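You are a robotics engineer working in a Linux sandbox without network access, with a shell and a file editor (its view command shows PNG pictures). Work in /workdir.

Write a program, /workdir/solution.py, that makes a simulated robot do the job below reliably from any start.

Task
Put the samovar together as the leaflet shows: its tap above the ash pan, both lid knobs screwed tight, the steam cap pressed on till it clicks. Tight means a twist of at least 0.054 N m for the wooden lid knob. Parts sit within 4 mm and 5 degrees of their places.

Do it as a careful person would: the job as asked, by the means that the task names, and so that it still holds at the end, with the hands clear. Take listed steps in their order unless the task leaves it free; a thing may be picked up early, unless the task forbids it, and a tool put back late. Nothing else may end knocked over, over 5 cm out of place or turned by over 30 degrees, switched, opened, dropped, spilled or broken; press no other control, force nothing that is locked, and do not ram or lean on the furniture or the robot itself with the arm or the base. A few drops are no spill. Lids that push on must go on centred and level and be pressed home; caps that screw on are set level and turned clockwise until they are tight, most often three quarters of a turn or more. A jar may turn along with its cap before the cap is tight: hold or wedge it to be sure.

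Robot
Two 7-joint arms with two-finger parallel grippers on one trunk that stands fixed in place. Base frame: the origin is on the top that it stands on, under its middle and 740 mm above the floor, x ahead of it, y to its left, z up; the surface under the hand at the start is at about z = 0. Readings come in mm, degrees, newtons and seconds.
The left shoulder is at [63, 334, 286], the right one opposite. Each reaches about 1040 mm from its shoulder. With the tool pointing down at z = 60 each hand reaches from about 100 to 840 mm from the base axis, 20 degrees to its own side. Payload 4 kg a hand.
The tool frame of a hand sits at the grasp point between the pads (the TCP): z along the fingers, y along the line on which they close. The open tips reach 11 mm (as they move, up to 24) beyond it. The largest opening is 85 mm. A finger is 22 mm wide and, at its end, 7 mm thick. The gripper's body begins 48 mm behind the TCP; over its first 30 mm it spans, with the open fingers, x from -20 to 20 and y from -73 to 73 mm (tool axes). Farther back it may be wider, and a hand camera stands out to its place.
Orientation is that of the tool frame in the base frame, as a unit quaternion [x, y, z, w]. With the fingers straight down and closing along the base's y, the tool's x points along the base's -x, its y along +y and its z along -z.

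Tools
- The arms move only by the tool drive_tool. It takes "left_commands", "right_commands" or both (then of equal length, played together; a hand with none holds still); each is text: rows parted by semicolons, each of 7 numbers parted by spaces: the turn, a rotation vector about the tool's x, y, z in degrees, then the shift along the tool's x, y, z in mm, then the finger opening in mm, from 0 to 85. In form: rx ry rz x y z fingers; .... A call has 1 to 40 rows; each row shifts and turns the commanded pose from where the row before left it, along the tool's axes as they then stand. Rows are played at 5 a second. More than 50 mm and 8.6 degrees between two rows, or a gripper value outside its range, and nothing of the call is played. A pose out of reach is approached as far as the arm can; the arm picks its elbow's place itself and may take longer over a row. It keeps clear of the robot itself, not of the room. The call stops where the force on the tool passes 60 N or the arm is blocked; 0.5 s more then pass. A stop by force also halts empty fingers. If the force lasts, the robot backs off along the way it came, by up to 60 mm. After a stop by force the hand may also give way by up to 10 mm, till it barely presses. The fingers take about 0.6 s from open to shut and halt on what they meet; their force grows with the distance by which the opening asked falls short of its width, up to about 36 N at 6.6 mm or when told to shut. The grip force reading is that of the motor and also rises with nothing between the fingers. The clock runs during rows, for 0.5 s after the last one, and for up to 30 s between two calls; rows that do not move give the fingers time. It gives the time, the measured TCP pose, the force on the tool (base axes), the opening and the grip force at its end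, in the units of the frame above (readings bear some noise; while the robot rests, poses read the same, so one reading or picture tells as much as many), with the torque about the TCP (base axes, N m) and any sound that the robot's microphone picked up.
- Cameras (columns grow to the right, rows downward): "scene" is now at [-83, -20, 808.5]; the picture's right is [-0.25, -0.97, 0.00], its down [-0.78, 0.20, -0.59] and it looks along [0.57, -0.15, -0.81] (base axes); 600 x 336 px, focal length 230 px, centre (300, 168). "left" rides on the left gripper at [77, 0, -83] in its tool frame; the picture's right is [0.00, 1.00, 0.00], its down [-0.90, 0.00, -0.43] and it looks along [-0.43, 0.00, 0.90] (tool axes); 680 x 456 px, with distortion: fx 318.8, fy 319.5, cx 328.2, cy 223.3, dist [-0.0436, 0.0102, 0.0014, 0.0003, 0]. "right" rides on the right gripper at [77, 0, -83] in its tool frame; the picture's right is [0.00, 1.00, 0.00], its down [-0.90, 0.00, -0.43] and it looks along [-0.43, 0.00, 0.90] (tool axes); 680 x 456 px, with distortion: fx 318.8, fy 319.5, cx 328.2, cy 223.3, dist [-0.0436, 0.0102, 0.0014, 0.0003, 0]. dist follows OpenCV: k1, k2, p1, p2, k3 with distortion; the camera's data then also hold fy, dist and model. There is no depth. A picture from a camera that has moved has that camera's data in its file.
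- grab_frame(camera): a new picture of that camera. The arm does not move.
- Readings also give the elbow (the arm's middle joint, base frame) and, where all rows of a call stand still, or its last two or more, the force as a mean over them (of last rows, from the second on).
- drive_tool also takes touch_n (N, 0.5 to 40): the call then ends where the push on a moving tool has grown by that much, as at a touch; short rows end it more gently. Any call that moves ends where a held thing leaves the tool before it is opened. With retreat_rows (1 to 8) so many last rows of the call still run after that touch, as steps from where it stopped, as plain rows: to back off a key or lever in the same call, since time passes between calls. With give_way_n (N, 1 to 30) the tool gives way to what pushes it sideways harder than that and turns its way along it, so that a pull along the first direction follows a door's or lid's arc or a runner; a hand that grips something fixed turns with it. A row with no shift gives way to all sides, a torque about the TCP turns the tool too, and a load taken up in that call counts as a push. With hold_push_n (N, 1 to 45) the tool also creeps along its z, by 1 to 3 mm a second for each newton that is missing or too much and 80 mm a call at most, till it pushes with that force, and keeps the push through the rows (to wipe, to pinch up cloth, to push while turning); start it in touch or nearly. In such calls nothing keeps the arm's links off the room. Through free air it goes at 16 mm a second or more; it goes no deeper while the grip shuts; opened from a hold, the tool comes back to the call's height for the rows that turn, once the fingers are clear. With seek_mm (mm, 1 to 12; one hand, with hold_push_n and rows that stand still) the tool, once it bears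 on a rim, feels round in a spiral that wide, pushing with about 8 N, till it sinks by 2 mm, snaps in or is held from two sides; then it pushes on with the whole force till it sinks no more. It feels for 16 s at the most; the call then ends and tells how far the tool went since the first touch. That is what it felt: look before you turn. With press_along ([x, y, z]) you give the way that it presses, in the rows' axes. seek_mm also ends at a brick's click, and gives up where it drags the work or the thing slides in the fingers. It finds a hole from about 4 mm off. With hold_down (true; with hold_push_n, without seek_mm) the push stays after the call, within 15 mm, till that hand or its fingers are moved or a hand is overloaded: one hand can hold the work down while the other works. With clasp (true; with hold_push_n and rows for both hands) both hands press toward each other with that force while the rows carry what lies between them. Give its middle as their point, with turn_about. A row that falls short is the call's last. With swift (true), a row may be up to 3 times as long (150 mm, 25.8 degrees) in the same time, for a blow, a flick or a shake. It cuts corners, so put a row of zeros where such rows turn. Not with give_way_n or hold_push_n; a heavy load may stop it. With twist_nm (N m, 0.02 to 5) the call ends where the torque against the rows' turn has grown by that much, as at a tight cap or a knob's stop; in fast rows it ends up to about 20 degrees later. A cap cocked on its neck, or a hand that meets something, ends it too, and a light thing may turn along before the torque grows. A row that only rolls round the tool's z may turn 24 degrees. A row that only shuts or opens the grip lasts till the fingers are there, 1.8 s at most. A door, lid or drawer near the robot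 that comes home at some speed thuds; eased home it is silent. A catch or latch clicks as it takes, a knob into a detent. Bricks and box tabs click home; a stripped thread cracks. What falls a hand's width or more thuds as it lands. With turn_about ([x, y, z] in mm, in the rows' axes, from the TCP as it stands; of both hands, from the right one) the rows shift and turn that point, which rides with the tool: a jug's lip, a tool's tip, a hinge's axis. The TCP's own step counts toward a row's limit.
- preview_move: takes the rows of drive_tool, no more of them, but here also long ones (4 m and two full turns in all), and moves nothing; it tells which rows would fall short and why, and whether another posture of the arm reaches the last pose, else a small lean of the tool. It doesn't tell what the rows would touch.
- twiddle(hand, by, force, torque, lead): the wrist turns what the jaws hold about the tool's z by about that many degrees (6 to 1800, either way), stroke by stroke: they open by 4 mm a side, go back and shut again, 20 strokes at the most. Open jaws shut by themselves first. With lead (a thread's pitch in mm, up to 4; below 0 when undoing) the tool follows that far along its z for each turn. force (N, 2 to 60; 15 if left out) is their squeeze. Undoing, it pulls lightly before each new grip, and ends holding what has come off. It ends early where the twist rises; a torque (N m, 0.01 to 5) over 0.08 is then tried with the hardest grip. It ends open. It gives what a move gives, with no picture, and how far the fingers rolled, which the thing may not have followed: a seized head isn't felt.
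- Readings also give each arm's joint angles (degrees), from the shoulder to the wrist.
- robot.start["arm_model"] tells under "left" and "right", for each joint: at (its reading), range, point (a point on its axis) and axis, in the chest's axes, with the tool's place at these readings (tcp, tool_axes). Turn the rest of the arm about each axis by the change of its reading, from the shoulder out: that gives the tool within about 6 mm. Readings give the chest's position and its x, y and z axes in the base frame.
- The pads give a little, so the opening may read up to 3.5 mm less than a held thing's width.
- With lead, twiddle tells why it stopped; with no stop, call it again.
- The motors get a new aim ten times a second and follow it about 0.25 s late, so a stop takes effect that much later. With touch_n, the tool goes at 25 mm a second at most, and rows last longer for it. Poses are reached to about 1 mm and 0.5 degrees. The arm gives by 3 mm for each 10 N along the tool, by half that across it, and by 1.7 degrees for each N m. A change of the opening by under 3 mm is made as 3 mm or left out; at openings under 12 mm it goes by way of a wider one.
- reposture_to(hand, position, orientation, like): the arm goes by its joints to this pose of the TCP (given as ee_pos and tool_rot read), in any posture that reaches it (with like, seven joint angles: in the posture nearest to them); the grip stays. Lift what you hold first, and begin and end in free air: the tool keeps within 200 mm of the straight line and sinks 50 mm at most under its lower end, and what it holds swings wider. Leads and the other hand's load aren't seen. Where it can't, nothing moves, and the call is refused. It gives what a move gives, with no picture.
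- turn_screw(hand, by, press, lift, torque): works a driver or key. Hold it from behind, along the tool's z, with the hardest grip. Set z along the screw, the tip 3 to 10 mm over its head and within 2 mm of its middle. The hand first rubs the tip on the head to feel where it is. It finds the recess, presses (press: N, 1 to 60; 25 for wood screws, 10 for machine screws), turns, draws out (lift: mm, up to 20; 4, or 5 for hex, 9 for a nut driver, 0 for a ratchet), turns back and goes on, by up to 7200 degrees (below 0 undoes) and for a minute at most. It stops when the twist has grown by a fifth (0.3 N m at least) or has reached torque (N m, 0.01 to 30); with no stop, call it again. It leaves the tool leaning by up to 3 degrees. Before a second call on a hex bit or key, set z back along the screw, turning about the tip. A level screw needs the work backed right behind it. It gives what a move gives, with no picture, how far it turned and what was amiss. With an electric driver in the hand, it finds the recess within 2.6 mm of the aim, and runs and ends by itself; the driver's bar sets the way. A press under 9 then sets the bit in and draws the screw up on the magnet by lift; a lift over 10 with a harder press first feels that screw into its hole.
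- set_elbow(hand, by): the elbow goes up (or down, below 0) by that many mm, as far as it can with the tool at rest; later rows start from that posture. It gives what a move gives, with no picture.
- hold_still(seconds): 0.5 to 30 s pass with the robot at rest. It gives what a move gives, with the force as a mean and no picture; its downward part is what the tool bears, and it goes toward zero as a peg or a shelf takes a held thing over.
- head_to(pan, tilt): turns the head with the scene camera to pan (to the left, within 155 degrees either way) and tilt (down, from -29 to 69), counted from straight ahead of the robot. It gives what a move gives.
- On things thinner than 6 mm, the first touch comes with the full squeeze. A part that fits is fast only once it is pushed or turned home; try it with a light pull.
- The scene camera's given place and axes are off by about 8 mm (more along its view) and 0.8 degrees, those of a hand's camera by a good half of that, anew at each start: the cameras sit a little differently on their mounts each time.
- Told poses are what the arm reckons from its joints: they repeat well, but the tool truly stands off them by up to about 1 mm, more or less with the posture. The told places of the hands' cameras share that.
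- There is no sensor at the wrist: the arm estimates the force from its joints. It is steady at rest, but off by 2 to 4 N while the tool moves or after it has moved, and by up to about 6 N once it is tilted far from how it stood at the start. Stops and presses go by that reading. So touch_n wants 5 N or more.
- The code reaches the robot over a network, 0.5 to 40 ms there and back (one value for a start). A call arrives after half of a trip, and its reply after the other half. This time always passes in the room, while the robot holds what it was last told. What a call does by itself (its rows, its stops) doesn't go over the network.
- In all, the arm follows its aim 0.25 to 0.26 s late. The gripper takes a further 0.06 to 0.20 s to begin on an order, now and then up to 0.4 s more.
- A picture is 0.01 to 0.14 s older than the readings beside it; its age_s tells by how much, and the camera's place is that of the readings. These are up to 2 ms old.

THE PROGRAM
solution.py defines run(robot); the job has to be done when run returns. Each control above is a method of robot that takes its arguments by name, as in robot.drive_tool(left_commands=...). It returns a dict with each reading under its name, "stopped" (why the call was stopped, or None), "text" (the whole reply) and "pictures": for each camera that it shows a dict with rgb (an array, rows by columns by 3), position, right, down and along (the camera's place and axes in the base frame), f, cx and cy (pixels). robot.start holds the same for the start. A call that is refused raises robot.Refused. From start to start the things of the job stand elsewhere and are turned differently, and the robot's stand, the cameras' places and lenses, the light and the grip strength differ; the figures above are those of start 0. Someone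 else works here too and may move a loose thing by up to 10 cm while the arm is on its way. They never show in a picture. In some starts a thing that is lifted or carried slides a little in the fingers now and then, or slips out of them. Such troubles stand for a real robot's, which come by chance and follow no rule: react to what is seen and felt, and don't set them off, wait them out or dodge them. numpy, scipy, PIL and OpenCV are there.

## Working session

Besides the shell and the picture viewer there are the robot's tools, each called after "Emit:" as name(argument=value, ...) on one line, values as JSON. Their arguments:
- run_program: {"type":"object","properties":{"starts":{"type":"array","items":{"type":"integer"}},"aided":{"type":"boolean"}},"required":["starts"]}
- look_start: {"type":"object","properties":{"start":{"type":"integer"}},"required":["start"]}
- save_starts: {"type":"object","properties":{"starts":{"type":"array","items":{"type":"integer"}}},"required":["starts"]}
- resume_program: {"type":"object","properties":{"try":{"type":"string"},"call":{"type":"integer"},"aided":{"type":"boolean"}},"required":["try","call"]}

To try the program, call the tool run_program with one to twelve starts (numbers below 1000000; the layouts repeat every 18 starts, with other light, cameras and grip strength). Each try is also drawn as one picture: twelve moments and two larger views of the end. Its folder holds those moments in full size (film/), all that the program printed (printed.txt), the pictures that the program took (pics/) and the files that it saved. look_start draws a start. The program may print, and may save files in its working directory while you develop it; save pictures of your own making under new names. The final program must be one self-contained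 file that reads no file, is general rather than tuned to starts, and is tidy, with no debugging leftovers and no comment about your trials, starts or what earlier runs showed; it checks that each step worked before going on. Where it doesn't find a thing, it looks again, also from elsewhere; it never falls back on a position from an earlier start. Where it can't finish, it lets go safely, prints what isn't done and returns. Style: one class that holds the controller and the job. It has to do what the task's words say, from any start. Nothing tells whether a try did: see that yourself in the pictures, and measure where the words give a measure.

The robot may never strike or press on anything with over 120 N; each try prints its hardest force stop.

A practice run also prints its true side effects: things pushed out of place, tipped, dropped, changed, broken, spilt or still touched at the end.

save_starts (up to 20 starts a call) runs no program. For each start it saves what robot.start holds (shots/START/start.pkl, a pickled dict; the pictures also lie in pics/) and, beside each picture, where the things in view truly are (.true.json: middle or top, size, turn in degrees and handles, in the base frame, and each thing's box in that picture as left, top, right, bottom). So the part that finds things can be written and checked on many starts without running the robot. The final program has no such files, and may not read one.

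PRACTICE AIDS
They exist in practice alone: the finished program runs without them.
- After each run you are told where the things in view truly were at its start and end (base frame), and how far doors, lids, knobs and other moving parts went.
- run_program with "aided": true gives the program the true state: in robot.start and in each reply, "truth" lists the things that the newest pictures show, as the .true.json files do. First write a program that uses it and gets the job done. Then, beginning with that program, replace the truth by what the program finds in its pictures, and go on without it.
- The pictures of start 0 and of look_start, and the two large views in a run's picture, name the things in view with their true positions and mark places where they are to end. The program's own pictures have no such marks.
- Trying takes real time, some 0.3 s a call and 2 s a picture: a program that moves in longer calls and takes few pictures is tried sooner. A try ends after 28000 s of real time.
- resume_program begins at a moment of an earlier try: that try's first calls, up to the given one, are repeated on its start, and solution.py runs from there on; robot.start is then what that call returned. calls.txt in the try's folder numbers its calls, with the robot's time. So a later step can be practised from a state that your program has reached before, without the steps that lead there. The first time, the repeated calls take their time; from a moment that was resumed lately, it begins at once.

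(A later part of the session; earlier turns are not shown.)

```bash
cd /workdir && cat src/a_geom.py src/b_models.py
```

```text
"""Assemble the samovar: find each part by its 3-D edge model, carry it, seat it, check it."""
import re
from collections import namedtuple
from contextlib import suppress
from functools import lru_cache, partial
from itertools import accumulate, combinations, islice, product
from types import SimpleNamespace as Record

import cv2
import numpy as np
from scipy.ndimage import binary_erosion
from scipy.spatial import cKDTree
from scipy.spatial.transform import Rotation

UP = np.array([0.0, 0.0, 1.0])


# ---------------------------------------------------------------- poses (4 x 4, mm and degrees)

def unit(v):
    return v / np.maximum(np.linalg.norm(v, axis=-1, keepdims=True), 1e-9)


def wrap(angle, period=360):
    return (angle + period / 2) % period - period / 2


def frame(at=(0, 0, 0), turn=(0, 0, 0)):
    """The pose at a point, turned by a rotation vector."""
    pose = np.eye(4)
    pose[:3, :3] = Rotation.from_rotvec(np.radians(turn)).as_matrix()
    pose[:3, 3] = at
    return pose


def upright(at, yaw):
    return frame(at, (0, 0, yaw))


def inverse(pose):
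    return np.linalg.inv(pose)


def carry(pose, points):
    return np.asarray(points, float) @ pose[:3, :3].T + pose[:3, 3]


def turn_of(pose):
    return Rotation.from_matrix(pose[:3, :3]).as_rotvec(degrees=True)


def yaw_of(pose):
    return np.degrees(np.arctan2(pose[1, 0] - pose[0, 1], pose[0, 0] + pose[1, 1]))


def tilt_of(pose):
    return np.degrees(np.arccos(np.clip(pose[2, 2], -1, 1)))


def moved(pose, shift=(0, 0, 0), turn=(0, 0, 0)):
    """The pose shifted along, and turned in place about, the axes of the outer frame."""
    out = frame(turn=turn) @ pose
    out[:3, 3] = pose[:3, 3] + shift
    return out


def raised(pose, height):
    return moved(pose, UP * height)


def turned_by(pose, yaw):
    """The pose turned about its own z."""
    return pose @ upright((0, 0, 0), yaw)


def distance(a, b):
    return np.linalg.norm((a - b)[:3, 3])


def bearing(start, end):
    return np.degrees(np.arctan2(end[1] - start[1], end[0] - start[0]))


def aimed(at, axis):
    """A pose at a point whose z runs along the axis."""
    axis = unit(np.asarray(axis, float))
    hinge = np.cross(UP, axis)
    angle = np.degrees(np.arctan2(np.linalg.norm(hinge), axis[2]))
    return frame(at, unit(hinge + [1e-7, 0, 0]) * angle)


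# ---------------------------------------------------------------- shapes
# A shape lists samples of its edges (point, tangent, the normals of the two faces that meet there,
# and how plainly the edge shows when it is no outline) and can tell which points lie inside it.

def spaced(a, b, step=2.0):
    count = max(1, int(round(np.linalg.norm(b - a) / step)))
    return a + (b - a) * ((np.arange(count) + 0.5) / count)[:, None]


def edge_rows(points, tangent, first, second, crease):
    rows = np.empty((len(points), 13))
    rows[:, 0:3], rows[:, 3:6], rows[:, 6:9], rows[:, 9:12], rows[:, 12] = points, tangent, first, second, crease
    return rows


def area_test(outline):
    """A test for points lying within a plane outline."""
    low = outline.min(0) - 1
    size = ((outline.max(0) + 1 - low) * 4).astype(int)
    mask = np.zeros(size[::-1] + 1, np.uint8)
    cv2.fillPoly(mask, [np.round((outline - low) * 4).astype(np.int32)], 1)
    return lambda u, v: mask[np.clip(np.round((v - low[1]) * 4), 0, size[1]).astype(int),
                             np.clip(np.round((u - low[0]) * 4), 0, size[0]).astype(int)] > 0


def placed(rows, inside, pose):
    rows = rows.copy()
    rows[:, :12] = (rows[:, :12].reshape(-1, 3) @ pose[:3, :3].T).reshape(-1, 12)
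    rows[:, :3] += pose[:3, 3]
    back = inverse(pose)
    return Record(rows=rows, inside=lambda points: inside(carry(back, points)))


def lathe(profile, at=(0, 0, 0), axis=UP, crease=0.3):
    """A turned shape; the profile is a closed line of (radius, height), up the outside and down the inside."""
    profile = np.array(profile, float)
    following = np.roll(profile, -1, axis=0)
    ways = unit(following - profile)
    count = 8 * int(np.clip(profile[:, 0].max() / 3, 3, 16))
    angles = np.arange(count) * 2 * np.pi / count

    def around(radial, height, offset=0.0):
        return np.c_[radial * np.cos(angles + offset), radial * np.sin(angles + offset), np.full(count, height)]

    rows, half = [], np.pi / count
    for start, end, way, before in zip(profile, following, ways, np.roll(ways, 1, axis=0)):
        normal, earlier = (way[1], -way[0]), (before[1], -before[0])
        if start[0] > 0:
            rows.append(edge_rows(around(*start), around(1, 0, np.pi / 2), around(*earlier), around(*normal),
                                  crease * (way @ before < 0.8)))
        if abs(way[1]) > 0.2 and start[0] + end[0] > 0:
            rows += [edge_rows(around(*point), around(*way), around(*normal, -half), around(*normal, half), 0)
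                     for point in spaced(start, end)]
    within = area_test(profile)
    return placed(np.vstack(rows), lambda p: within(np.hypot(p[:, 0], p[:, 1]), p[:, 2]), aimed(at, axis))


def prism(outline, low, high, pose=np.eye(4), crease=0.3):
    """An anticlockwise outline in x and y, drawn out from one height to another."""
    outline = np.array(outline, float)
    corners = np.c_[outline, np.zeros(len(outline))]
    following = np.roll(corners, -1, axis=0)
    normals = np.cross(unit(following - corners), UP)
    rows = []
    for start, end, normal, earlier in zip(corners, following, normals, np.roll(normals, 1, axis=0)):
        rows.append(edge_rows(spaced(start + UP * low, start + UP * high), UP, earlier, normal, crease))
        for height, face in ((low, -UP), (high, UP)):
            rows.append(edge_rows(spaced(start, end) + UP * height, unit(end - start), normal, face, crease))
    within = area_test(outline)
    return placed(np.vstack(rows), lambda p: within(p[:, 0], p[:, 1]) & (p[:, 2] >= low) & (p[:, 2] <= high), pose)


def block(xs, ys, zs, crease=0.3):
    (left, right), (front, back) = sorted(xs), sorted(ys)
    return prism([(left, front), (right, front), (right, back), (left, back)], *zs, crease=crease)


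def marking(outline, pose):
    """A figure drawn on a level face, which lies at the given pose."""
    corners = np.c_[outline, np.full(len(outline), 0.2)]
    rows = [edge_rows(spaced(a, b), unit(b - a), UP, UP, 0.9) for a, b in zip(corners, np.roll(corners, -1, axis=0))]
    return placed(np.vstack(rows), lambda points: np.zeros(len(points), bool), pose)


def rod(*knots):
    """A bent round bar through knots of (x, y, z, radius)."""
    knots, pieces = np.array(knots, float), []
    for a, b in zip(knots, knots[1:]):
        length = np.linalg.norm(b[:3] - a[:3])
        piece = lathe([(0, 0), (a[3], 0), (b[3], length), (0, length)], a[:3], b[:3] - a[:3], crease=0)
        piece.rows = piece.rows[np.abs(piece.rows[:, 3:6] @ unit(b[:3] - a[:3])) > 0.5]
        pieces.append(piece)
    return pieces


def thinned(points, spacing):
    cells = (points // spacing).astype(int) @ [1, 1000, 1000000]
    return points[np.unique(cells, return_index=True)[1]]


def solid(shapes):
    """Shapes joined into one body, with a grid of the millimetre cubes that it fills and points on its skin."""
    rows = np.vstack([shape.rows for shape in shapes])
    owner = np.repeat(np.arange(len(shapes)), [len(shape.rows) for shape in shapes])
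    beside = 0.7 * (rows[:, 6:9] - rows[:, 9:12])
    seam = np.any([(owner != number) & (shape.inside(rows[:, :3] + beside) | shape.inside(rows[:, :3] - beside))
                   for number, shape in enumerate(shapes)], axis=0)
    low = np.floor(rows[:, :3].min(0)) - 2
    filled = np.zeros((rows[:, :3].max(0) - low + 4).astype(int), bool)
    for shape in shapes:
        a = np.maximum((shape.rows[:, :3].min(0) - low - 1).astype(int), 1)
        b = np.minimum((shape.rows[:, :3].max(0) - low + 2).astype(int), np.array(filled.shape) - 1)
        for level in range(a[2], b[2]):
            cells = np.mgrid[a[0]:b[0], a[1]:b[1], level:level + 1].reshape(3, -1).T
            filled[a[0]:b[0], a[1]:b[1], level] |= shape.inside(cells + low + 0.5).reshape((b - a)[:2])
    skin = np.argwhere(filled & ~binary_erosion(filled)) + low + 0.5
    return Record(rows=rows, seam=seam, low=low, filled=filled, skin=thinned(skin, 3), rough=thinned(skin, 12))


def blocked(body, pose, points, eye):
    """Which of the points the body hides from the eye."""
    back = inverse(pose)
    start = carry(back, points) - body.low
    way = unit(carry(back, eye) - body.low - start) + 1e-9
    size = np.array(body.filled.shape)
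    a, b = -start / way, (size - start) / way
    enter = np.maximum(np.minimum(a, b).max(1), 0)
    leave = np.minimum(np.maximum(a, b).min(1), np.linalg.norm(points - eye, axis=1) - 25)
    hidden = leave > enter
    if hidden.any():
        steps = np.arange(0, (leave - enter)[hidden].max(), 1.0)
        along = np.minimum(enter[hidden, None] + steps, leave[hidden, None]).astype(np.float32)
        cells = [np.clip(start[hidden, i, None] + along * way[hidden, i, None], 0, size[i] - 1).astype(np.int16)
                 for i in range(3)]
        hidden[hidden] = body.filled[tuple(cells)].any(1)
    return hidden


# ---------------------------------------------------------------- the kit
# Each part stands on z = 0 of its own frame; in the finished samovar all frames are turned alike,
# with the tap and the ash pan's front towards -y and the teapot's spout towards -x.

BOARD = 8.0


def foot_shapes():
    ball = [(0, 0), (5, 0), (9, 5), (9, 10), (6, 14), (0, 14)]
    return [block((-61, 61), (-61, 61), (14, 20)), block((-42, 42), (-42, 42), (44, 48)),
            block((-30.5, 30.5), (30, 42), (20, 44), crease=0),
            lathe([(30, 48), (41, 48), (41, 80), (41.8, 81), (41.8, 82.3), (40.5, 83.6), (38.7, 83.6), (37.4, 82.3),
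                   (37.4, 62), (30, 62)]),
            *[block((side * 30.5, side * 42), (-42, 42), (20, 44)) for side in (-1, 1)],
            *[lathe(ball, (x, y, 0), crease=0) for x in (-51, 51) for y in (-51, 51)]]


def pan_shapes():
    handle = [(0, 0), (4, 0), (4, 6.5), (7.9, 10.4), (7.9, 18.3), (4, 21.4), (0, 21.4)]
    return [block((-29.2, 29.2), (-22.7, 46), (0, 22), crease=0.1), block((-34.6, 34.6), (-25.4, -22.7), (0, 25.4)),
            lathe(handle, (0, -25.4, 13), (0, -1, 0), crease=0)]


def grate_shapes():
    slot = [(12.1, -1.9), (30, -1.9), (30, 1.9), (12.1, 1.9)]
    return [lathe([(0, 0), (36.3, 0), (36.3, 4.6), (3.8, 4.6), (3.8, 11), (7, 14), (7, 25.7), (6, 26.7), (0, 26.7)]),
            *[marking(slot, upright((0, 0, 4.6), yaw)) for yaw in range(0, 360, 36)]]


def boiler_shapes():
    shapes = [lathe([(43, 0), (46, 0), (46, 16), (54, 25), (61.5, 40), (64.4, 60), (65, 80), (64, 100), (60.5, 125),
                     (57.5, 125), (61, 100), (62, 70), (58, 42), (46.5, 17), (24.5, 17), (24.5, 29.5), (22, 29.5),
                     (22, 12), (43, 12)]),
              lathe([(0, 24.5), (9.8, 24.5), (9.8, 50), (6.8, 50), (6.8, 28), (0, 28)], (0, -95, 0)),
              *rod((0, -57, 38.4, 4.9), (0, -86, 38.4, 4.9)),
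              *rod((0, -104, 36.7, 4), (0, -113.5, 34.8, 4), (0, -116.5, 29.5, 4), (0, -116.5, 12, 3.1))]
    for side in (-1, 1):
        grip = [(0, -15), (5, -15), (6, -9), (6, 9), (5, 15), (0, 15)]
        shapes.append(lathe(grip, (side * 88.7, 0, 105.3), (0, 1, 0), crease=0))
        for y in (-20.4, 20.4):
            shapes += rod((side * 60, y, 99, 2.1), (side * 84, y, 105.3, 2.1), (side * 88.7, 0.8 * y, 105.3, 2.1))
    return shapes


def plug_shapes():
    key = [(4.8, 28), (13.9, 38), (10, 47.7), (0, 54), (-10, 47.7), (-13.9, 38), (-4.8, 28)]
    return [lathe([(0, 0), (5.9, 0), (5.9, 21.3), (8.4, 21.3), (8.4, 24), (4.1, 24), (4.1, 28), (0, 28)]),
            prism(key, -2.6, 2.6, frame(turn=(90, 0, 0)))]


def lid_shapes():
    return [lathe([(54, 0), (56.5, 0), (56.5, 6), (61.3, 6), (61.3, 9.1), (57, 12.5), (24.8, 12.5), (24.8, 18.6),
                   (21.7, 18.6), (21.7, 9), (54, 9)]),
            lathe([(0, 12), (4.7, 12), (4.7, 19), (0, 19)], (0, 44, 0)),
            *[lathe([(0, 12), (2.6, 12), (2.6, 21), (0, 21)], (x, 0, 0)) for x in (-47, 47)]]


def teapot_shapes():
    return [lathe([(0, 0), (32, 0), (32, 7), (38, 15), (42.5, 25), (44.3, 35), (43.5, 45), (40.2, 51), (36.2, 56),
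                   (28, 62.5), (26.5, 65.6), (24.3, 65.6), (24.3, 62), (39, 45), (39, 22), (27, 5), (0, 5)],
                  crease=0.15),
            *rod((36, 0, 52, 4), (61, 0, 54.4, 4), (69, 0, 47.2, 4), (68.7, 0, 32.5, 4), (62.8, 0, 25.3, 4),
                 (40, 0, 21.2, 4)),
            *rod((-41, 0, 26, 7.5), (-56.5, 0, 29.9, 6), (-60.4, 0, 40, 5.2), (-63.5, 0, 51.2, 4.4),
                 (-72.8, 0, 60.2, 3.8))]


def turned(*profile, crease=0.3):
    return lambda: [lathe(profile, crease=crease)]


SHAPES = {
    'foot': foot_shapes, 'ash pan': pan_shapes, 'grate': grate_shapes, 'boiler': boiler_shapes, 'tap plug': plug_shapes,
    'lid': lid_shapes, 'teapot': teapot_shapes,
    'flue pipe': turned((18.4, 0), (20.9, 0), (20.9, 13), (26, 13), (26, 17), (20.9, 17), (20.9, 149.8),
                        (18.4, 149.8)),
    'steam cap': turned((0, 0), (7.9, 0), (7.9, 13.2), (3.3, 17.3), (0, 17.3), crease=0),
    'knob': turned((0, 0), (7.2, 0), (10.4, 10), (10.4, 21.5), (6.8, 25.6), (0, 25.6), crease=0),
    'crown': turned((22, 0), (24.6, 0), (24.6, 14.4), (38.3, 31), (38.3, 40.7), (35.7, 40.7), (35.7, 33.7),
                    (27, 33.7), (18.5, 14), (22, 14)),
    'strainer': turned((0, 0), (18.5, 0), (21, 3.7), (22.8, 31.7), (26.9, 31.7), (26.9, 40.6), (20.8, 40.6),
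                       (18, 3), (0, 3)),
    'teapot lid': turned((0, 0), (18.5, 0), (18.5, 6.3), (26, 6.3), (26, 7.6), (18.8, 12.4), (4.5, 16.5), (4.5, 18.5),
                         (6.7, 21), (6.7, 26.8), (3.8, 29.5), (0, 29.5), crease=0),
}

# How a part can come to rest when it falls over: its spin about its axis and the tilt of that axis.
Rest = namedtuple('Rest', 'spin tilt')
STANDS = Rest(0, 0)
FALLEN = {'ash pan': [(-90, 90), (-3, 90), (183, 90), (-90, 177)], 'grate': [(0, 144)],
          'boiler': [(24, 66), (156, 66), (-33, 69), (-147, 69), (-51, 82), (-129, 82), (54, 112), (126, 112)],
          'tap plug': [(0, 78), (90, 100)], 'flue pipe': [(0, 92)], 'steam cap': [(0, 90), (0, 141)],
          'knob': [(0, 90), (0, 57), (0, 124)], 'crown': [(0, 66), (0, 180)], 'strainer': [(0, 78), (0, 180)],
          'teapot': [(spin, 67) for spin in (57, -57, 129, -129)], 'teapot lid': [(0, 135)]}
# Tilts from which a part, when let go, tips on to its base or its side by itself.
TIPPING = {'grate': (20, 40), 'teapot lid': (20, 40), 'crown': (85,)}


def finger_reach(opening):
    """How far the finger tips stand beyond the TCP."""
    return 24 - 57.2 + np.sqrt(57.2 ** 2 - (opening / 2 - 6) ** 2)


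def finger_tips(opening):
    """The outer corners of the fingers' ends, in the tool frame."""
    return list(product((-11, 11), (-opening / 2 - 7, opening / 2 + 7), [finger_reach(opening)]))


def hand_shapes(opening):
    """The gripper with its camera, in the tool frame."""
    side_on = frame(turn=np.ones(3) * 120 / np.sqrt(3))
    tip, pad = finger_reach(opening), opening / 2
    knuckle = (62 + 0.07 * opening, -68 - 0.28 * opening)

    def link(a, b, half_width):
        a, b = np.array(a), np.array(b)
        along = 7 * unit(b - a)
        across = along[::-1] * [-1, 1]
        corners = [a - along - across, b + along - across, b + along + across, a - along + across]
        return prism(corners, -half_width, half_width, side_on)

    shapes = [prism([(-43, -80), (43, -80), (22, -48), (-22, -48)], -20, 20, side_on),
              lathe([(0, -160), (43, -160), (43, -90), (25, -80), (0, -80)]),
              block((-56, -35), (-22, 22), (-128, -80)), block((40, 84), (-15, 15), (-128, -104)),
              prism([(-45, -30), (45, -30), (45, -3), (-45, -3)], -18, 18,
                    frame((77, 0, -83), (0, -25.5, 0)) @ side_on)]
    for side in (-1, 1):
        shapes += [block((-11, 11), (side * pad, side * (pad + 7)), (tip - 38, tip)),
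                   block((-8.5, 8.5), (side * (pad + 7), side * (pad + 13.5)), (tip - 45, tip - 6)),
                   link((side * (pad + 9), tip - 46), (side * (pad + 26), tip - 52), 13.5),
                   link((side * 13, -84), (side * (pad + 9), tip - 47), 19),
                   link((side * (pad + 26), tip - 52), (side * knuckle[0], knuckle[1]), 13.5)]
    return shapes


@lru_cache(maxsize=None)
def body_of(kind):
    return solid(SHAPES[kind]())


@lru_cache(maxsize=None)
def marks_of(kind):
    """What tells a round part's yaw: all of it but its turned main shape; None if it has no such marks."""
    return solid(SHAPES[kind]()[1:]) if kind in ('grate', 'boiler', 'lid', 'teapot') else None


@lru_cache(maxsize=None)
def resting(kind, rest):
    """The pose in which a part stands, or lies tipped towards +x, on z = 0 at the origin."""
    if rest == STANDS:
        return np.eye(4)
    pose = turned_by(frame(turn=(0, rest.tilt, 0)), rest.spin)
    points = carry(pose, body_of(kind).rows[:, :3])
    low, high = points.min(0), points.max(0)
    return moved(pose, -np.r_[(low + high)[:2] / 2, low[2]])


def rests_of(kind):
    return [STANDS, *[Rest(*angles) for angles in FALLEN.get(kind, [])]]


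def rest_at(kind, pose):
    """The way of resting that a pose is nearest to."""
    return max(rests_of(kind), key=lambda rest: resting(kind, rest)[2, :3] @ pose[2, :3])


def floor_under(kind, pose):
    """The level of the table or board on which a part rests, or over which it is."""
    return min(carry(pose, body_of(kind).rows[:, :3])[:, 2].min(), BOARD)


@lru_cache(maxsize=6)
def hand_body(opening):
    return solid(hand_shapes(opening))
```

```bash
cd /workdir && cat src/c_vision.py src/c_wsearch.py
```

```text
# ---------------------------------------------------------------- pictures

# How freely a pose is fitted, in mm along and degrees about x, y and z.
MOUNT_LEEWAY = np.array([4, 4, 5, 0.6, 0.6, 0.6])
STANDING = np.array([5, 5, 1, 0, 0, 5])
ON_ITS_LEVEL = np.array([5, 5, 0.3, 0, 0, 5])
ASKEW = np.array([4, 4, 3, 8, 8, 5])
SEATED = np.array([3, 3, 1, 1.5, 1.5, 4])
LOOSELY_SEATED = np.array([3, 3, 3, 4.5, 4.5, 4])
SLIDING = np.array([0.5, 0.3, 2, 1, 3, 0.7])
FINE = (2, 1.5, 1, 1, 0.8)
FIXED_POINT = 128


def make_view(picture, mount=np.eye(4)):
    """A picture with its lens, its camera's pose and its smoothed colours, with more contrast in the dark."""
    told = np.eye(4)
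    u, _, vt = np.linalg.svd(np.array([picture['right'], picture['down'], picture['along']]).T)
    told[:3, :3], told[:3, 3] = u @ vt, picture['position']
    rgb = np.ascontiguousarray(picture['rgb'])
    lab = cv2.cvtColor(cv2.GaussianBlur(rgb.astype(np.float32) / 255, (0, 0), 0.8), cv2.COLOR_RGB2Lab)
    dark = np.exp(-lab[..., :1] / 20)
    lab = np.dstack([lab[..., :1] + 30 * (1 - dark), lab[..., 1:] * (1.5 + 2.25 * dark)]) * FIXED_POINT
    return Record(rgb=rgb, lab=lab.astype(np.int16), told=told, pose=told @ mount, screens=[], free=None,
                  focal=np.array([picture['f'], picture.get('fy', picture['f'])]),
                  centre=np.array([picture['cx'], picture['cy']]), size=np.array(rgb.shape[1::-1]),
                  dist=np.array(picture.get('dist', np.zeros(5)), float))


def project(view, points):
    local = (points - view.pose[:3, 3]) @ view.pose[:3, :3]
    depth = np.maximum(local[..., 2], 1e-3)
    x, y = np.clip(local[..., 0] / depth, -2, 2), np.clip(local[..., 1] / depth, -2, 2)
    k1, k2, p1, p2, _ = view.dist
    r2 = x * x + y * y
    grow = 1 + r2 * (k1 + k2 * r2)
    bent = [x * grow + 2 * p1 * x * y + p2 * (r2 + 2 * x * x), y * grow + 2 * p2 * x * y + p1 * (r2 + 2 * y * y)]
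    return np.stack(bent, -1) * view.focal + view.centre


def in_picture(view, pixels, margin=4):
    return ((pixels > margin) & (pixels < view.size - 1 - margin)).all(-1)


def sample(image, pixels):
    grid = pixels.astype(np.float32).reshape(len(pixels), -1, 2)
    values = cv2.remap(image, grid, None, cv2.INTER_LINEAR, borderMode=cv2.BORDER_REPLICATE)
    return values.reshape(pixels.shape[:-1] + image.shape[2:]) / np.float32(FIXED_POINT)


def shown_edges(view, body, pose, others=()):
    """Indices and weights of the body's edge samples that the view shows, about 3 pixels apart."""
    rows, eye = body.rows, view.pose[:3, 3]
    sight = carry(inverse(pose), eye) - rows[:, :3]
    first, second = (sight * rows[:, 6:9]).sum(1) > 0, (sight * rows[:, 9:12]).sum(1) > 0
    weight = np.where(first != second, 1.0, rows[:, 12] * first) * ~body.seam
    index = np.flatnonzero(weight)
    pixels = project(view, carry(pose, rows[index, :3]))
    index = index[in_picture(view, pixels)]
    clear = carry(pose, rows[index, :3] + 1.3 * unit(rows[index, 6:9] + rows[index, 9:12]))
    for other, place in [*view.screens, (body, pose), *others]:
        if len(index):
            keep = ~blocked(other, place, clear, eye)
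            index, clear = index[keep], clear[keep]
    index = index[np.argsort(-weight[index], kind='stable')]
    cells = (project(view, carry(pose, rows[index, :3])) // 2.5).astype(int) @ [1, 1000]
    index = index[np.unique(cells, return_index=True)[1]]
    return index, weight[index]


def edge_pixels(view, rows, pose):
    """Edge samples as points in the room, as pixels, and as normals in the picture."""
    turn = np.swapaxes(pose[..., :3, :3], -1, -2)
    points = rows[:, :3] @ turn + pose[..., None, :3, 3]
    pixels = project(view, points)
    tangent = unit(project(view, points + 0.1 * rows[:, 3:6] @ turn) - pixels)
    return points, pixels, tangent[..., ::-1] * [1, -1]


def edge_strength(view, pixels, normals):
    """How strongly the picture changes across, rather than along, the given edges."""
    across, along = (np.linalg.norm(sample(view.lab, pixels + way) - sample(view.lab, pixels - way), axis=-1) / 2
                     for way in (normals, normals[..., ::-1] * [1, -1]))
    return np.maximum(across - along, 0)


def match_edges(view, pixels, normals, scale):
    """For each edge sample, the offset along its normal to the likeliest edge in the picture, and its worth."""
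    offsets = np.arange(-np.ceil(2.5 * scale + 1), np.ceil(2.5 * scale + 1) + 0.1, 0.5)
    strength = edge_strength(view, pixels[:, None] + offsets[:, None] * normals[:, None], normals[:, None])
    left, middle, right = strength[:, :-2], strength[:, 1:-1], strength[:, 2:]
    worth = middle ** 2 / (middle ** 2 + 9) * ((middle >= left) & (middle > right))
    best = (worth * middle ** 0.3 * np.exp(-0.5 * (offsets[1:-1] / (1.3 * scale)) ** 2)).argmax(1)
    at = np.arange(len(best)), best
    fine = 0.25 * (left[at] - right[at]) / np.minimum(left[at] - 2 * middle[at] + right[at], -1e-6)
    return offsets[1:-1][best] + np.clip(fine, -0.25, 0.25), worth[at]


def sweep_edges(view, pixels, normals, weight, reach):
    """Like match_edges, but for the one shift of all samples together that puts most of them on edges."""
    line = np.linspace(-reach, reach, 25)
    shifts, stride = np.stack(np.meshgrid(line, line), -1).reshape(-1, 2), len(pixels) // 120 + 1
    strength = edge_strength(view, pixels[::stride] + shifts[:, None], normals[::stride])
    scores = strength / (strength + 5) @ weight[::stride] / weight[::stride].sum()
    return normals @ shifts[scores.argmax()], np.full(len(pixels), scores.max() - np.median(scores))


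def pixel_slopes(view, points, normals):
    """How far each point's pixel moves along its normal for a millimetre along each base axis."""
    pixels = project(view, points)
    return np.stack([((project(view, points + step) - pixels) * normals).sum(1) for step in np.eye(3) * 0.1], 1) * 10


def track(body, pose, leeway, pivot=None):
    """A body whose pose may be fitted; the leeway is in mm and degrees along and about the pivot's axes."""
    return Record(body=body, first=pose, pose=pose, leeway=np.maximum(leeway, 1e-3), change=np.zeros(6),
                  pivot=frame(pose[:3, 3]) if pivot is None else pivot, score=0.0, seen=0.0)


def fit(tracks, views, others=(), scales=(4, 3, 2, 1.5, 1, 1, 0.8), mount=None):
    """Move the tracks, and the camera's mount if one is given, until their edges lie on those in the views."""
    count = 6 * len(tracks) + 6
    stiffness = np.concatenate([t.leeway for t in tracks] + [MOUNT_LEEWAY if mount else np.full(6, 1e-3)]) ** -2.0
    shown = {}
    for turn, scale in enumerate(scales):
        change = np.concatenate([t.change for t in tracks] + [mount.change if mount else np.zeros(6)])
        normal, pull = np.diag(stiffness), -stiffness * change
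        for number, thing in enumerate(tracks):
            slots = np.r_[6 * number:6 * number + 6, count - 6:count]
            around = [*others, *[(t.body, t.pose) for t in tracks if t is not thing]]
            found = thing.seen = 0.0
            for place, view in enumerate(views):
                if turn % 3 == 0:
                    shown[number, place] = shown_edges(view, thing.body, thing.pose, around)
                index, weight = shown[number, place]
                if len(index) < 8:
                    continue
                points, pixels, normals = edge_pixels(view, thing.body.rows[index], thing.pose)
                if scale > 3:
                    offsets, worth = sweep_edges(view, pixels, normals, weight, scale)
                else:
                    offsets, worth = match_edges(view, pixels, normals, scale)
                slopes = pixel_slopes(view, points, normals)
                rates = np.c_[rates_about(thing.pivot, points, slopes), -rates_about(view.pose, points, slopes)]
                found += (weight * worth * np.exp(-0.5 * (offsets / 1.2) ** 2)).sum()
                thing.seen += weight.sum()
                doubt = 1 + (offsets / scale) ** 2 if scale <= 3 else 1 + 4 * np.mean(offsets ** 2) / scale ** 2
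                weight = weight * worth / (doubt ** 2 * min(scale, 1.5) ** 2 * (2 + weight.sum() / 100))
                normal[np.ix_(slots, slots)] += rates.T @ (rates * weight[:, None])
                pull[slots] += rates.T @ (weight * offsets)
            thing.score = found / max(thing.seen, 8)
        change = (change + np.linalg.solve(normal, pull)).reshape(-1, 6)
        for thing, own in zip(tracks, change):
            thing.change = own
            thing.pose = thing.pivot @ frame(own[:3], own[3:]) @ inverse(thing.pivot) @ thing.first
        if mount:
            mount.change = change[-1]
            for view in views:
                view.pose = view.told @ frame(mount.change[:3], mount.change[3:])
    return tracks[0]


def rates_about(pivot, points, slopes):
    """How far the pixels move for a shift along, and a turn about, each of the pivot's axes."""
    turning = np.radians(np.cross(points - pivot[:3, 3], slopes))
    return np.c_[slopes @ pivot[:3, :3], turning @ pivot[:3, :3]]


def likeliest(views, body, pose, spans, others=(), pivot=None):
    """The pose that puts most of the body's edges on edges in the views; spans give (reach, step) for each freedom."""
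    lines = [step * np.arange(-(reach // step), reach // step + 1) for reach, step in
             (spans.get(freedom, (0, 1)) for freedom in ('x', 'y', 'z', 'roll', 'pitch', 'yaw'))]
    changes = np.stack(np.meshgrid(*lines), -1).reshape(-1, 6)
    moves, pivot = np.tile(np.eye(4), (len(changes), 1, 1)), frame(pose[:3, 3]) if pivot is None else pivot
    moves[:, :3, 3], moves[:, :3, :3] = changes[:, :3], Rotation.from_rotvec(changes[:, 3:], degrees=True).as_matrix()
    poses, total = pivot @ moves @ inverse(pivot) @ pose, -1e-6 * np.abs(changes).sum(1)
    for view in views:
        index, weight = shown_edges(view, body, pose, others)
        if len(index) >= 8:
            stride = len(index) // 150 + 1
            strength = edge_strength(view, *edge_pixels(view, body.rows[index[::stride]], poses)[1:])
            total += strength ** 2 / (strength ** 2 + 9) @ weight[::stride] * stride
    return poses[total.argmax()]


def facing(views, kind, pose):
    """The pose turned so that a round part's marks lie where the views show them."""
    return likeliest(views, marks_of(kind), pose, dict(yaw=(180, 1.5)), pivot=pose) if marks_of(kind) else pose


def recess_contrast(view, foot):
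    """How much darker the foot's front looks just within the jambs than on them; None if the view does not show it."""
    patches = carry(foot, np.stack(np.meshgrid([-0.7, 0, 0.7], [-42], [32, 35, 38, 41]), -1).reshape(-1, 3)
                    + np.array([-34.5, -27.8, 27.8, 34.5])[:, None, None] * [1, 0, 0])
    eye, pixels = view.pose[:3, 3], project(view, patches)
    if (unit(patches[2, 4] - eye) @ foot[:3, 1] < 0.35 or not in_picture(view, pixels).all()
            or any(blocked(*screen, patches[:, 4], eye).any() for screen in view.screens)):
        return None
    light = np.log(sample(view.rgb, pixels).mean((1, 2)) * FIXED_POINT + 12)
    return min(light[0] - light[1], light[3] - light[2])


# ---------------------------------------------------------------- searching the table

LEAFLET_HEIGHT = 280
YAWS = {'foot': range(0, 90, 5), 'ash pan': range(0, 360, 10), 'boiler': range(0, 360, 8), 'teapot': range(0, 360, 8),
        'tap plug': range(0, 180, 20)}


@lru_cache(maxsize=None)
def outline_of(kind, rest):
    """Samples of the level edges that a part shows from above, as rows of point and tangent."""
    body, pose = body_of(kind), resting(kind, rest)
    above = make_view(dict(rgb=np.zeros((400, 400, 3), np.uint8), right=(1, 0, 0), down=(0, -1, 0), along=(0, 0, -1),
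                           position=(0, 0, 900), f=900, cx=200, cy=200))
    index, weight = shown_edges(above, body, pose)
    rows = placed(body.rows[np.sort(index[weight == 1])], None, pose).rows
    rows = rows[np.abs(rows[:, 5]) < 0.5, :6]
    return rows[np.unique(np.linspace(0, len(rows) - 1, 70).astype(int))]


def free_pixels(view):
    """A mask of the pixels that the robot's hand leaves free."""
    mask = np.full(view.size[::-1], FIXED_POINT, np.uint8)
    for body, pose in view.screens:
        points = carry(pose, body.skin[::3])
        for pixel in project(view, points[carry(inverse(view.pose), points)[:, 2] > 25]):
            cv2.circle(mask, (int(pixel[0]), int(pixel[1])), 13, 0, -1)
    return mask


def area_under(views):
    """The lowest and highest corner of the part of the table that the views look down on."""
    eyes = np.array([view.pose[:2, 3] for view in views])
    return np.array([eyes.min(0) - 330, eyes.max(0) + 330])


def level_edges(views, area, height):
    """A level plane in 2 mm cells: how well (in per cent) the views show an edge there in each of 8 directions."""
    count = ((area[1] - area[0]) // 2).astype(int)
    sums = np.zeros((3, *count[::-1]), np.float32)
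    for view in views:
        below = view.pose[:2, 3] - area[0]
        low, high = (np.clip((below + side * 330) // 2, 0, count).astype(int) for side in (-1, 1))
        if (high - low).min() < 3:
            continue
        lines = [area[0, i] + 2.0 * np.arange(low[i], high[i]) for i in (0, 1)]
        grid = np.stack(np.meshgrid(*lines, [height]), -1)[:, :, 0].astype(np.float32)
        pixels = project(view, grid)
        nearness = np.maximum(1 - ((grid[..., :2] - area[0] - below) ** 2).sum(-1) / 330 ** 2, 0)
        weight = sample(view.free, pixels) * in_picture(view, pixels) * nearness
        lab = sample(view.lab, pixels)
        dx, dy = cv2.Sobel(lab, -1, 1, 0, scale=1 / 8), cv2.Sobel(lab, -1, 0, 1, scale=1 / 8)
        xx, xy, yy = (np.einsum('ijk,ijk->ij', a, b) for a, b in ((dx, dx), (dx, dy), (dy, dy)))
        sums[:, low[1]:high[1], low[0]:high[0]] += [(yy - xx) * weight / (xx + yy + 30),
                                                    -2 * xy * weight / (xx + yy + 30), weight]
    even, odd = sums[:2] / (sums[2] + 0.6)
    return [(100 * np.maximum(np.cos(angle) * even + np.sin(angle) * odd, -0.3)).astype(np.int8)
            for angle in np.arange(8, dtype=np.float32) * np.pi / 4]


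def outline_map(level, kind, floor, rest=STANDS):
    """For each cell, how well the kind's outline matches the levels when it rests there, and at which yaw."""
    outline = outline_of(kind, rest)
    heights = np.round((outline[:, 2] + floor) / 4) * 4
    depth, width = level(heights[0])[0].shape
    best, best_yaw = np.zeros((2, depth, width), np.int16)
    rim = 64
    for yaw in YAWS.get(kind, [0]) if rest == STANDS else range(0, 360, min(10, int(310 / np.ptp(outline[:, 0])))):
        rows = carry(upright((0, 0, 0), yaw), outline.reshape(-1, 2, 3))
        places = np.round(rows[:, 0, :2] / 2).astype(int) + rim
        ways = np.round(np.arctan2(rows[:, 1, 1], rows[:, 1, 0]) * 8 / np.pi).astype(int) % 8
        match = np.zeros((depth, width), np.int16)
        for (x, y), way, height in zip(places, ways, heights):
            match[rim:-rim, rim:-rim] += level(height)[way][y:y + depth - 2 * rim, x:x + width - 2 * rim]
        best_yaw[match > best] = yaw
        best = np.maximum(best, match)
    return best / np.float32(100 * len(heights)), best_yaw


def peaks(score, yaw, area, floor, count):
    """Upright poses at the highest peaks of a map."""
    score = score.copy()
    for _ in range(count):
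        row, column = np.unravel_index(score.argmax(), score.shape)
        yield upright((*(area[0] + 2 * np.array([column, row])), floor), yaw[row, column]), score[row, column]
        cv2.circle(score, (int(column), int(row)), 9, -1, -1)


def settle(views, kind, rest, spot, others):
    """Fit a part to the views that rests near a spot and on its level."""
    lying = resting(kind, rest)
    for scales in ((3, 2, 1.5), (1.5, 1, 1)):
        found = fit([track(body_of(kind), spot @ lying, ON_ITS_LEVEL, spot)], views, others, scales)
        moved_to = found.pose @ inverse(lying)
        spot = upright((*moved_to[:2, 3], spot[2, 3]), yaw_of(moved_to))
        found.pose, spot = spot @ lying, facing(views, kind, spot)
    return found


def middle_of(part):
    """The spot on which a part rests."""
    return (part.pose @ inverse(resting(part.kind, rest_at(part.kind, part.pose))))[:2, 3]


def misses_at(part, pose):
    """How often the part was vainly sought at a place."""
    return sum(np.linalg.norm(pose[:2, 3] - decoy) < 12 for decoy in part.decoys)


def rough_place(views, kind):
    """Where a large round part stands, from views whose camera may be off by a centimetre."""
    total, area, slack = 0, area_under(views), cv2.getStructuringElement(cv2.MORPH_ELLIPSE, (11, 11))
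    for view in views:
        score, yaw = outline_map(lru_cache(maxsize=None)(partial(level_edges, [view], area)), kind, BOARD)
        total = total + cv2.GaussianBlur(cv2.dilate(score, slack), (0, 0), 2) ** 3
    return next(peaks(total, yaw, area, BOARD, 1))[0]


def feature_points(views):
    """Points in the room at which printed or patterned marks show in two views."""
    finder, found = cv2.SIFT_create(1200), []
    for view in views:
        marks, looks = finder.detectAndCompute(view.rgb, view.free)
        if len(marks) > 1:
            lens = np.array([[view.focal[0], 0, view.centre[0]], [0, view.focal[1], view.centre[1]], [0, 0, 1]])
            flat = cv2.undistortPoints(cv2.KeyPoint_convert(marks)[:, None], lens, view.dist)[:, 0]
            found.append((view.pose[:3, 3], unit(np.c_[flat, np.ones(len(flat))] @ view.pose[:3, :3].T), looks))
    points = [np.zeros((0, 3))]
    for (eye, rays, looks), (other_eye, other_rays, other_looks) in combinations(found, 2):
        pairs = np.array([(a.queryIdx, a.trainIdx) for a, b in cv2.BFMatcher().knnMatch(looks, other_looks, 2)
                          if a.distance < 0.75 * b.distance], int).reshape(-1, 2)
        first, second = rays[pairs[:, 0]], other_rays[pairs[:, 1]]
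        normal = np.cross(first, second)
        reach = (np.cross(other_eye - eye, second) * normal).sum(1) / np.maximum((normal ** 2).sum(1), 1e-9)
        sound = (np.abs(unit(normal) @ (other_eye - eye)) < 1.5) & (np.linalg.norm(normal, axis=1) > 0.08)
        points.append((eye + reach[:, None] * first)[sound & (reach > 120)])
    return np.vstack(points)


def leaflet_face(views):
    """Points all over the standing leaflet's face: the steep plane that bears the most marks."""
    points = feature_points(views)
    points = thinned(points[(points[:, 2] > 25) & (points[:, 2] < LEAFLET_HEIGHT)], 6)
    if len(points) < 30:
        return np.zeros((0, 3))
    a, b, c = points[np.random.default_rng(0).integers(len(points), size=(3, 400))]
    normals = unit(np.cross(b - a, c - a))
    near = np.abs(((points - a[:, None]) * normals[:, None]).sum(2)) < 4
    steep = np.linalg.norm(normals[:, :2], axis=1) > 0.6
    points = points[near[(near.sum(1) * steep).argmax()]]
    middle = points.mean(0)
    normal = np.linalg.svd(points - middle, full_matrices=False)[2][2]
    across = unit(np.cross(UP, normal))
    slope = np.cross(normal, across)
    if len(points) < 30 or slope[2] < 0.6:
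        return np.zeros((0, 3))
    left, right = np.percentile((points - middle) @ across, [2, 98])
    return np.array([middle + across * side + slope * (height - middle[2]) / slope[2]
                     for side in np.arange(left - 50, right + 60, 10) for height in range(0, LEAFLET_HEIGHT, 10)])
```

```bash
cd /workdir && cat src/d_arm.py src/e_steps.py
```

```text
# ---------------------------------------------------------------- the arms

HANDS = ('right', 'left')
SHOULDER = {'left': np.array([60, 330, 285.8]), 'right': np.array([60, -330, 285.8])}
SENSE = {'left': np.array([-1, 1, 1, 1, 1, 1, 1]), 'right': np.array([1, 1, -1, 1, -1, 1, -1])}
LOWEST = np.array([-175, -126, -175, 2, -175, -117, -175])
HIGHEST = np.array([175, 126, 175, 145, 175, 117, 175])
UPPER_ARM, FOREARM, WRIST_TO_TCP = 420.8, 314.4, 309.5
CAMERA = np.array([77.0, 0.0, -83.0])


def pointing_down(at, yaw, lean=0.0, roll=0.0):
    """A tool pose with the fingers down, leant about their closing line and rolled across it."""
    return upright(at, yaw) @ frame(turn=(roll, 0, 0)) @ frame(turn=(0, 180 + lean, 0))


def heading_of(pose):
    """The yaw of a tool that points down."""
    return np.degrees(np.arctan2(-pose[0, 1], pose[1, 1]))


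def joint_angles(hand, pose):
    """The angles that reach the pose with the elbow high, and their least distance from a limit."""
    shoulder, wrist = SHOULDER[hand], carry(pose, -WRIST_TO_TCP * UP)
    span = np.linalg.norm(wrist - shoulder)
    if not 200 < span < UPPER_ARM + FOREARM - 4:
        return None, -1.0
    line = (wrist - shoulder) / span
    along = (UPPER_ARM ** 2 - FOREARM ** 2 + span ** 2) / (2 * span)
    upward, swing = unit(UP - line * line[2]), np.radians(np.arange(-40, 41, 5))[:, None]
    outward = np.cos(swing) * upward + np.sin(swing) * np.cross(line, upward)
    upper = unit(along * line + np.sqrt(UPPER_ARM ** 2 - along ** 2) * outward)
    back = upper[:, :2] @ line[:2] < 0
    first = np.c_[np.arctan2(upper[:, 1], upper[:, 0]) + np.pi * back, np.arccos(upper[:, 2]) * (1 - 2 * back)]
    turn = Rotation.from_euler('ZY', first)
    lower = turn.inv().apply(unit(wrist - shoulder - UPPER_ARM * upper))
    second = np.c_[np.arctan2(lower[:, 1], lower[:, 0]), np.arccos(lower[:, 2])]
    rest = (turn * Rotation.from_euler('ZY', second)).inv().as_matrix() @ (pose[:3, :3] * [-1, -1, 1])
    third = np.c_[np.arctan2(rest[:, 1, 2], rest[:, 0, 2]), np.arccos(np.clip(rest[:, 2, 2], -1, 1)),
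                  np.arctan2(rest[:, 2, 1], -rest[:, 2, 0])]
    angles = wrap(np.degrees(np.c_[first, second, third]) * SENSE[hand])
    margins = np.minimum(angles - LOWEST, HIGHEST - angles).min(1)
    best = np.argmax(np.minimum(margins, 15) - np.degrees(np.abs(swing[:, 0])) / 10)
    return angles[best], margins[best]


def arm_at(hand, angles):
    """The tool's pose at these angles, and points along the middle of the arm's links."""
    angles = np.asarray(angles, float) * SENSE[hand]
    pose, joints = frame(SHOULDER[hand]), [SHOULDER[hand]]
    for turns, length in zip(np.split(angles, [2, 4]), (UPPER_ARM, FOREARM, WRIST_TO_TCP)):
        pose[:3, :3] = pose[:3, :3] @ Rotation.from_euler('ZYZ'[:len(turns)], turns, degrees=True).as_matrix()
        pose[:3, 3] += pose[:3, 2] * length
        joints.append(pose[:3, 3].copy())
    joints[-1] = carry(pose, -170 * UP)
    return pose @ upright((0, 0, 0), 180), np.vstack([spaced(a, b, 40) for a, b in zip(joints, joints[1:])])


def looking_at(point, distance, yaw, lean):
    """The tool pose that shows the point in the open part of the hand camera's picture."""
    pose = pointing_down((0, 0, 0), yaw, lean)
    sight = np.array([-np.sin(np.radians(17.5)), 0, np.cos(np.radians(17.5))])
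    return moved(pose, point - carry(pose, CAMERA + distance * sight))


def higher_postures(hand, angles):
    """The posture and ever higher ones: straight up while that is in reach, then drawn back at the shoulder."""
    postures = [np.array(angles)]
    for _ in range(6):
        higher, margin = joint_angles(hand, raised(arm_at(hand, postures[-1])[0], 60))
        if margin < 3 or np.abs(higher - postures[-1]).max() > 45:
            higher = np.clip(postures[-1] + [0, -7, 0, 0, 0, 7, 0], LOWEST + 2, HIGHEST - 2)
        postures.append(higher)
    return [tuple(posture.tolist()) for posture in postures]


def postures_between(start, end):
    return np.linspace(start, end, int(np.abs(np.subtract(start, end)) @ [4, 4, 3, 3, 2, 2, 1] / 6) + 2)


def wrist_first_or_last(start, end):
    """Stops between two postures that leave a long turn of the last joint to a quicker move of its own."""
    change = np.subtract(end, start)
    spare = np.sign(change[6]) * (abs(change[6]) - np.abs(change[:6]).max())
    if spare * np.sign(change[6]) < 30:
        return [[]]
    return [[(*start[:6], start[6] + spare)], [(*end[:6], end[6] - spare)], []]


# ---------------------------------------------------------------- the leaflet's steps

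ALL_ROUND = tuple(range(0, 360, 30))
TENTHS = tuple(range(0, 360, 36))
HALVES = (0, 180)


def step(name, base, seat, depth, grips, alike=(0,), **more):
    """A part's seat on its base, how deep it goes in, its grips, and the turns that leave it looking alike.

    It may also have a way in other than downward, a height at which it rests proud until it is fastened, a choice of
    spins at its seat, a firmer push, another aim beyond its seat or short of it, less slack to slide in the fingers,
    another way left at which it may be let go, and a place where one finger nudges it round once it sits.
    """
    usual = dict(kind=name, way=-UP, proud=0.0, spins=alike, push=5, beyond=4.5, slack=16, short=depth / 2, nudges=[])
    return Record(name=name, base=base, seat=np.array(seat), depth=depth, grips=grips, alike=alike, **{**usual, **more})


def varied(record, **changes):
    return Record(**{**vars(record), **changes})


def pinches(at, width, bite, yaws=(0,), leans=(0, -10, 10, -20, 20), roll=0, spare=14, about=(0,), cost=0):
    """Grips as tool poses in the part's frame, with the finger tips a bite beyond the point that they pinch.

    A part that is held by its middle is a little nearer to the camera's side than its outline suggests.
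    """
    return [Record(pose=upright((0, 0, 0), turn) @ pointing_down(at, yaw, lean, roll if yaw < 180 else -roll)
                   @ frame(UP * (bite - finger_reach(width))), width=width, cost=cost + abs(lean) / 4,
                   pinch=frame(UP * (finger_reach(width) - bite), (0, -lean, 0)),
                   bias=frame((0 if any(at[:2]) else 0.7, 0, 0)),
                   opening=min(width + spare, 85), release=min(width + spare - 6, 85))
            for turn in about for yaw in yaws for lean in leans]


STEPS = [
    step('ash pan', 'foot', (0, -19.3, 20), 69, way=np.array([0.0, 1.0, 0.0]),
         grips=[*pinches((0, -41, 13), 15.8, 7, [90], (-10, -15, -20)),
                *pinches((0, -41, 13), 15.8, 7, [270], (10, 15, 20))], beyond=2, slack=10, short=3.3),
    step('grate', 'foot', (0, 0, 62.5), 21.5, pinches((0, 0, 20), 14, 12), TENTHS),
    step('boiler', 'foot', (0, 0, 72.3), 12, pinches((0, 60.6, 115), 3, 20, HALVES, (0, -10, 10), roll=8, spare=28,
                                                     about=(0, 45, 135, 180, 225, 315)),
         spins=(1,), beyond=-5, short=7.5, nudges=pinches((0, -120, 28), 8.5, 8, [90], (-10, -20), spare=20)),
    step('tap plug', 'boiler', (0, -95, 28.7), 21.3, pinches((0, 0, 38), 27.8, 7, [90]), HALVES),
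    step('flue pipe', 'boiler', (0, 0, 19.7), 13, pinches((0, 0, 138), 41.8, 13), ALL_ROUND),
    step('lid', 'boiler', (0, 0, 118), 43, pinches((0, 0, 16), 49.6, 2.5, range(45, 360, 90), [0]), slack=4,
         short=3.3),
    step('steam cap', 'lid', (0, 44, 12.5), 7, pinches((0, 0, 9), 15.8, 5), ALL_ROUND,
         proud=2.2, spins=(90, 270), push=12, beyond=6.6, slack=9, short=2.4),
    *[step(side + ' knob', 'lid', (x, 0, 12.5), 9, pinches((0, 0, 16), 20.8, 8, leans=[0]), ALL_ROUND,
           kind='knob', proud=4.2, spins=HALVES, push=12, beyond=6.6, slack=12, short=2.4)
      for side, x in (('left', -47), ('right', 47))],
    step('crown', 'flue pipe', (0, 0, 135.8), 14, pinches((0, 0, 36), 76.6, 9), ALL_ROUND),
    step('teapot', 'crown', (0, 0, 33.7), 7,
         grips=[*pinches((55.5, 0, 35), 8, 14, [0], (0, -10, 10)), *pinches((55.5, 0, 35), 8, 14, [180], [0], cost=8)]),
    step('strainer', 'teapot', (0, 0, 34.3), 31.7, pinches((0, 0, 37), 53.8, 4), ALL_ROUND),
    step('teapot lid', 'strainer', (0, 0, 34.3), 6.3, pinches((0, 0, 24), 13.4, 5.5), ALL_ROUND, slack=8),
]


# Where else a part can be pinched: the point, the width there, the yaws and the roll of the closing line,
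# and the turns about the part's axis at which the same holds.
SITES = {'ash pan': [((0, -41, 13), 15.8, (90, 270), roll, (0,)) for roll in (0, 90)]
         + [((0, 10, 11), 58.4, (90, 270), 0, (0,))],
         'tap plug': [((0, 0, 42), 5.2, (0,), 0, HALVES), ((0, 0, 38), 27.8, (90,), 0, HALVES),
                      ((0, 0, 19.5), 16.8, (0,), 0, ALL_ROUND)],
         'boiler': [((0, 60, 119), 5, HALVES, 8, ALL_ROUND)],
         'teapot': [((x, 0, 38), width, HALVES, 0, (0,)) for x, width in ((66, 8), (-61, 11))],
         **{kind: [((0, 0, z), width, (0,), 0, ALL_ROUND) for z, width in sites] for kind, sites in {
             'grate': [(20, 14), (2.3, 72.6)], 'flue pipe': [(z, 41.8) for z in (110, 138, 75, 38)],
             'lid': [(16, 49.6)], 'steam cap': [(9.5, 15.8)], 'knob': [(16, 20.8)], 'crown': [(36, 76.6), (7, 49.2)],
             'strainer': [(36.2, 53.8), (15, 44.5)], 'teapot lid': [(24, 13.4), (7, 52)]}.items()}}


@lru_cache(maxsize=None)
def all_grips(kind):
    return [varied(grip, cost=rank, bias=np.eye(4)) for rank, (at, width, yaws, roll, about) in enumerate(SITES[kind])
            for grip in pinches(at, width, 6, yaws, range(-165, 181, 15), roll, 12, about)]


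def leaves_room(points, grip):
    """Whether a part's points, given in the tool frame, lie where neither the fingers nor the palm go."""
    x, y, z = np.abs(points[:, 0]), np.abs(points[:, 1]), finger_reach(grip.width) - points[:, 2]
    fingers = (x < 11) & (z > 0) & (y > grip.width / 2 + 1.8) & (y < grip.opening / 2 + 15)
    return not (fingers | (z > 40) & (x < 21 + 1.2 * (z - 40)) & (y < 80)).any()


def salvage(step, pose, goal):
    """The step with all grips that a part allows as it rests now, for bringing it to rest like the goal."""
    grips, floor = [], floor_under(step.kind, pose)
    for grip in all_grips(step.kind):
        tool = pose @ grip.pose
        slant, slope = 180 - tilt_of(tool), abs(tool[2, 1])
        if slant < 70 and slope < 0.75:
            rise = max(0, floor + 1.5 - carry(tool, finger_tips(grip.width) + finger_tips(grip.opening))[:, 2].min())
            held = inverse(pose) @ raised(tool, rise)
            if rise < 7 and leaves_room(carry(inverse(held), body_of(step.kind).skin), grip):
                grips.append(varied(grip, pose=held, cost=grip.cost + rise / 2 + slant / 20 + 20 * slope))
    any_spin = tilt_of(goal) < 1 or len(step.alike) > 2
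    return varied(step, grips=grips, alike=(0,), spins=ALL_ROUND if any_spin else (0,))


def approach(step, grip, pose):
    """From the grip on a part to where the hand is well clear of it: upward, as far as the closing line allows."""
    tool = pose @ grip.pose
    height = carry(pose, body_of(step.kind).rows[:, :3])[:, 2].max() + 45 - tool[2, 3]
    return unit(UP - tool[:3, 1] * tool[2, 1]) * max(height, 12 - step.depth * step.way[2])
```

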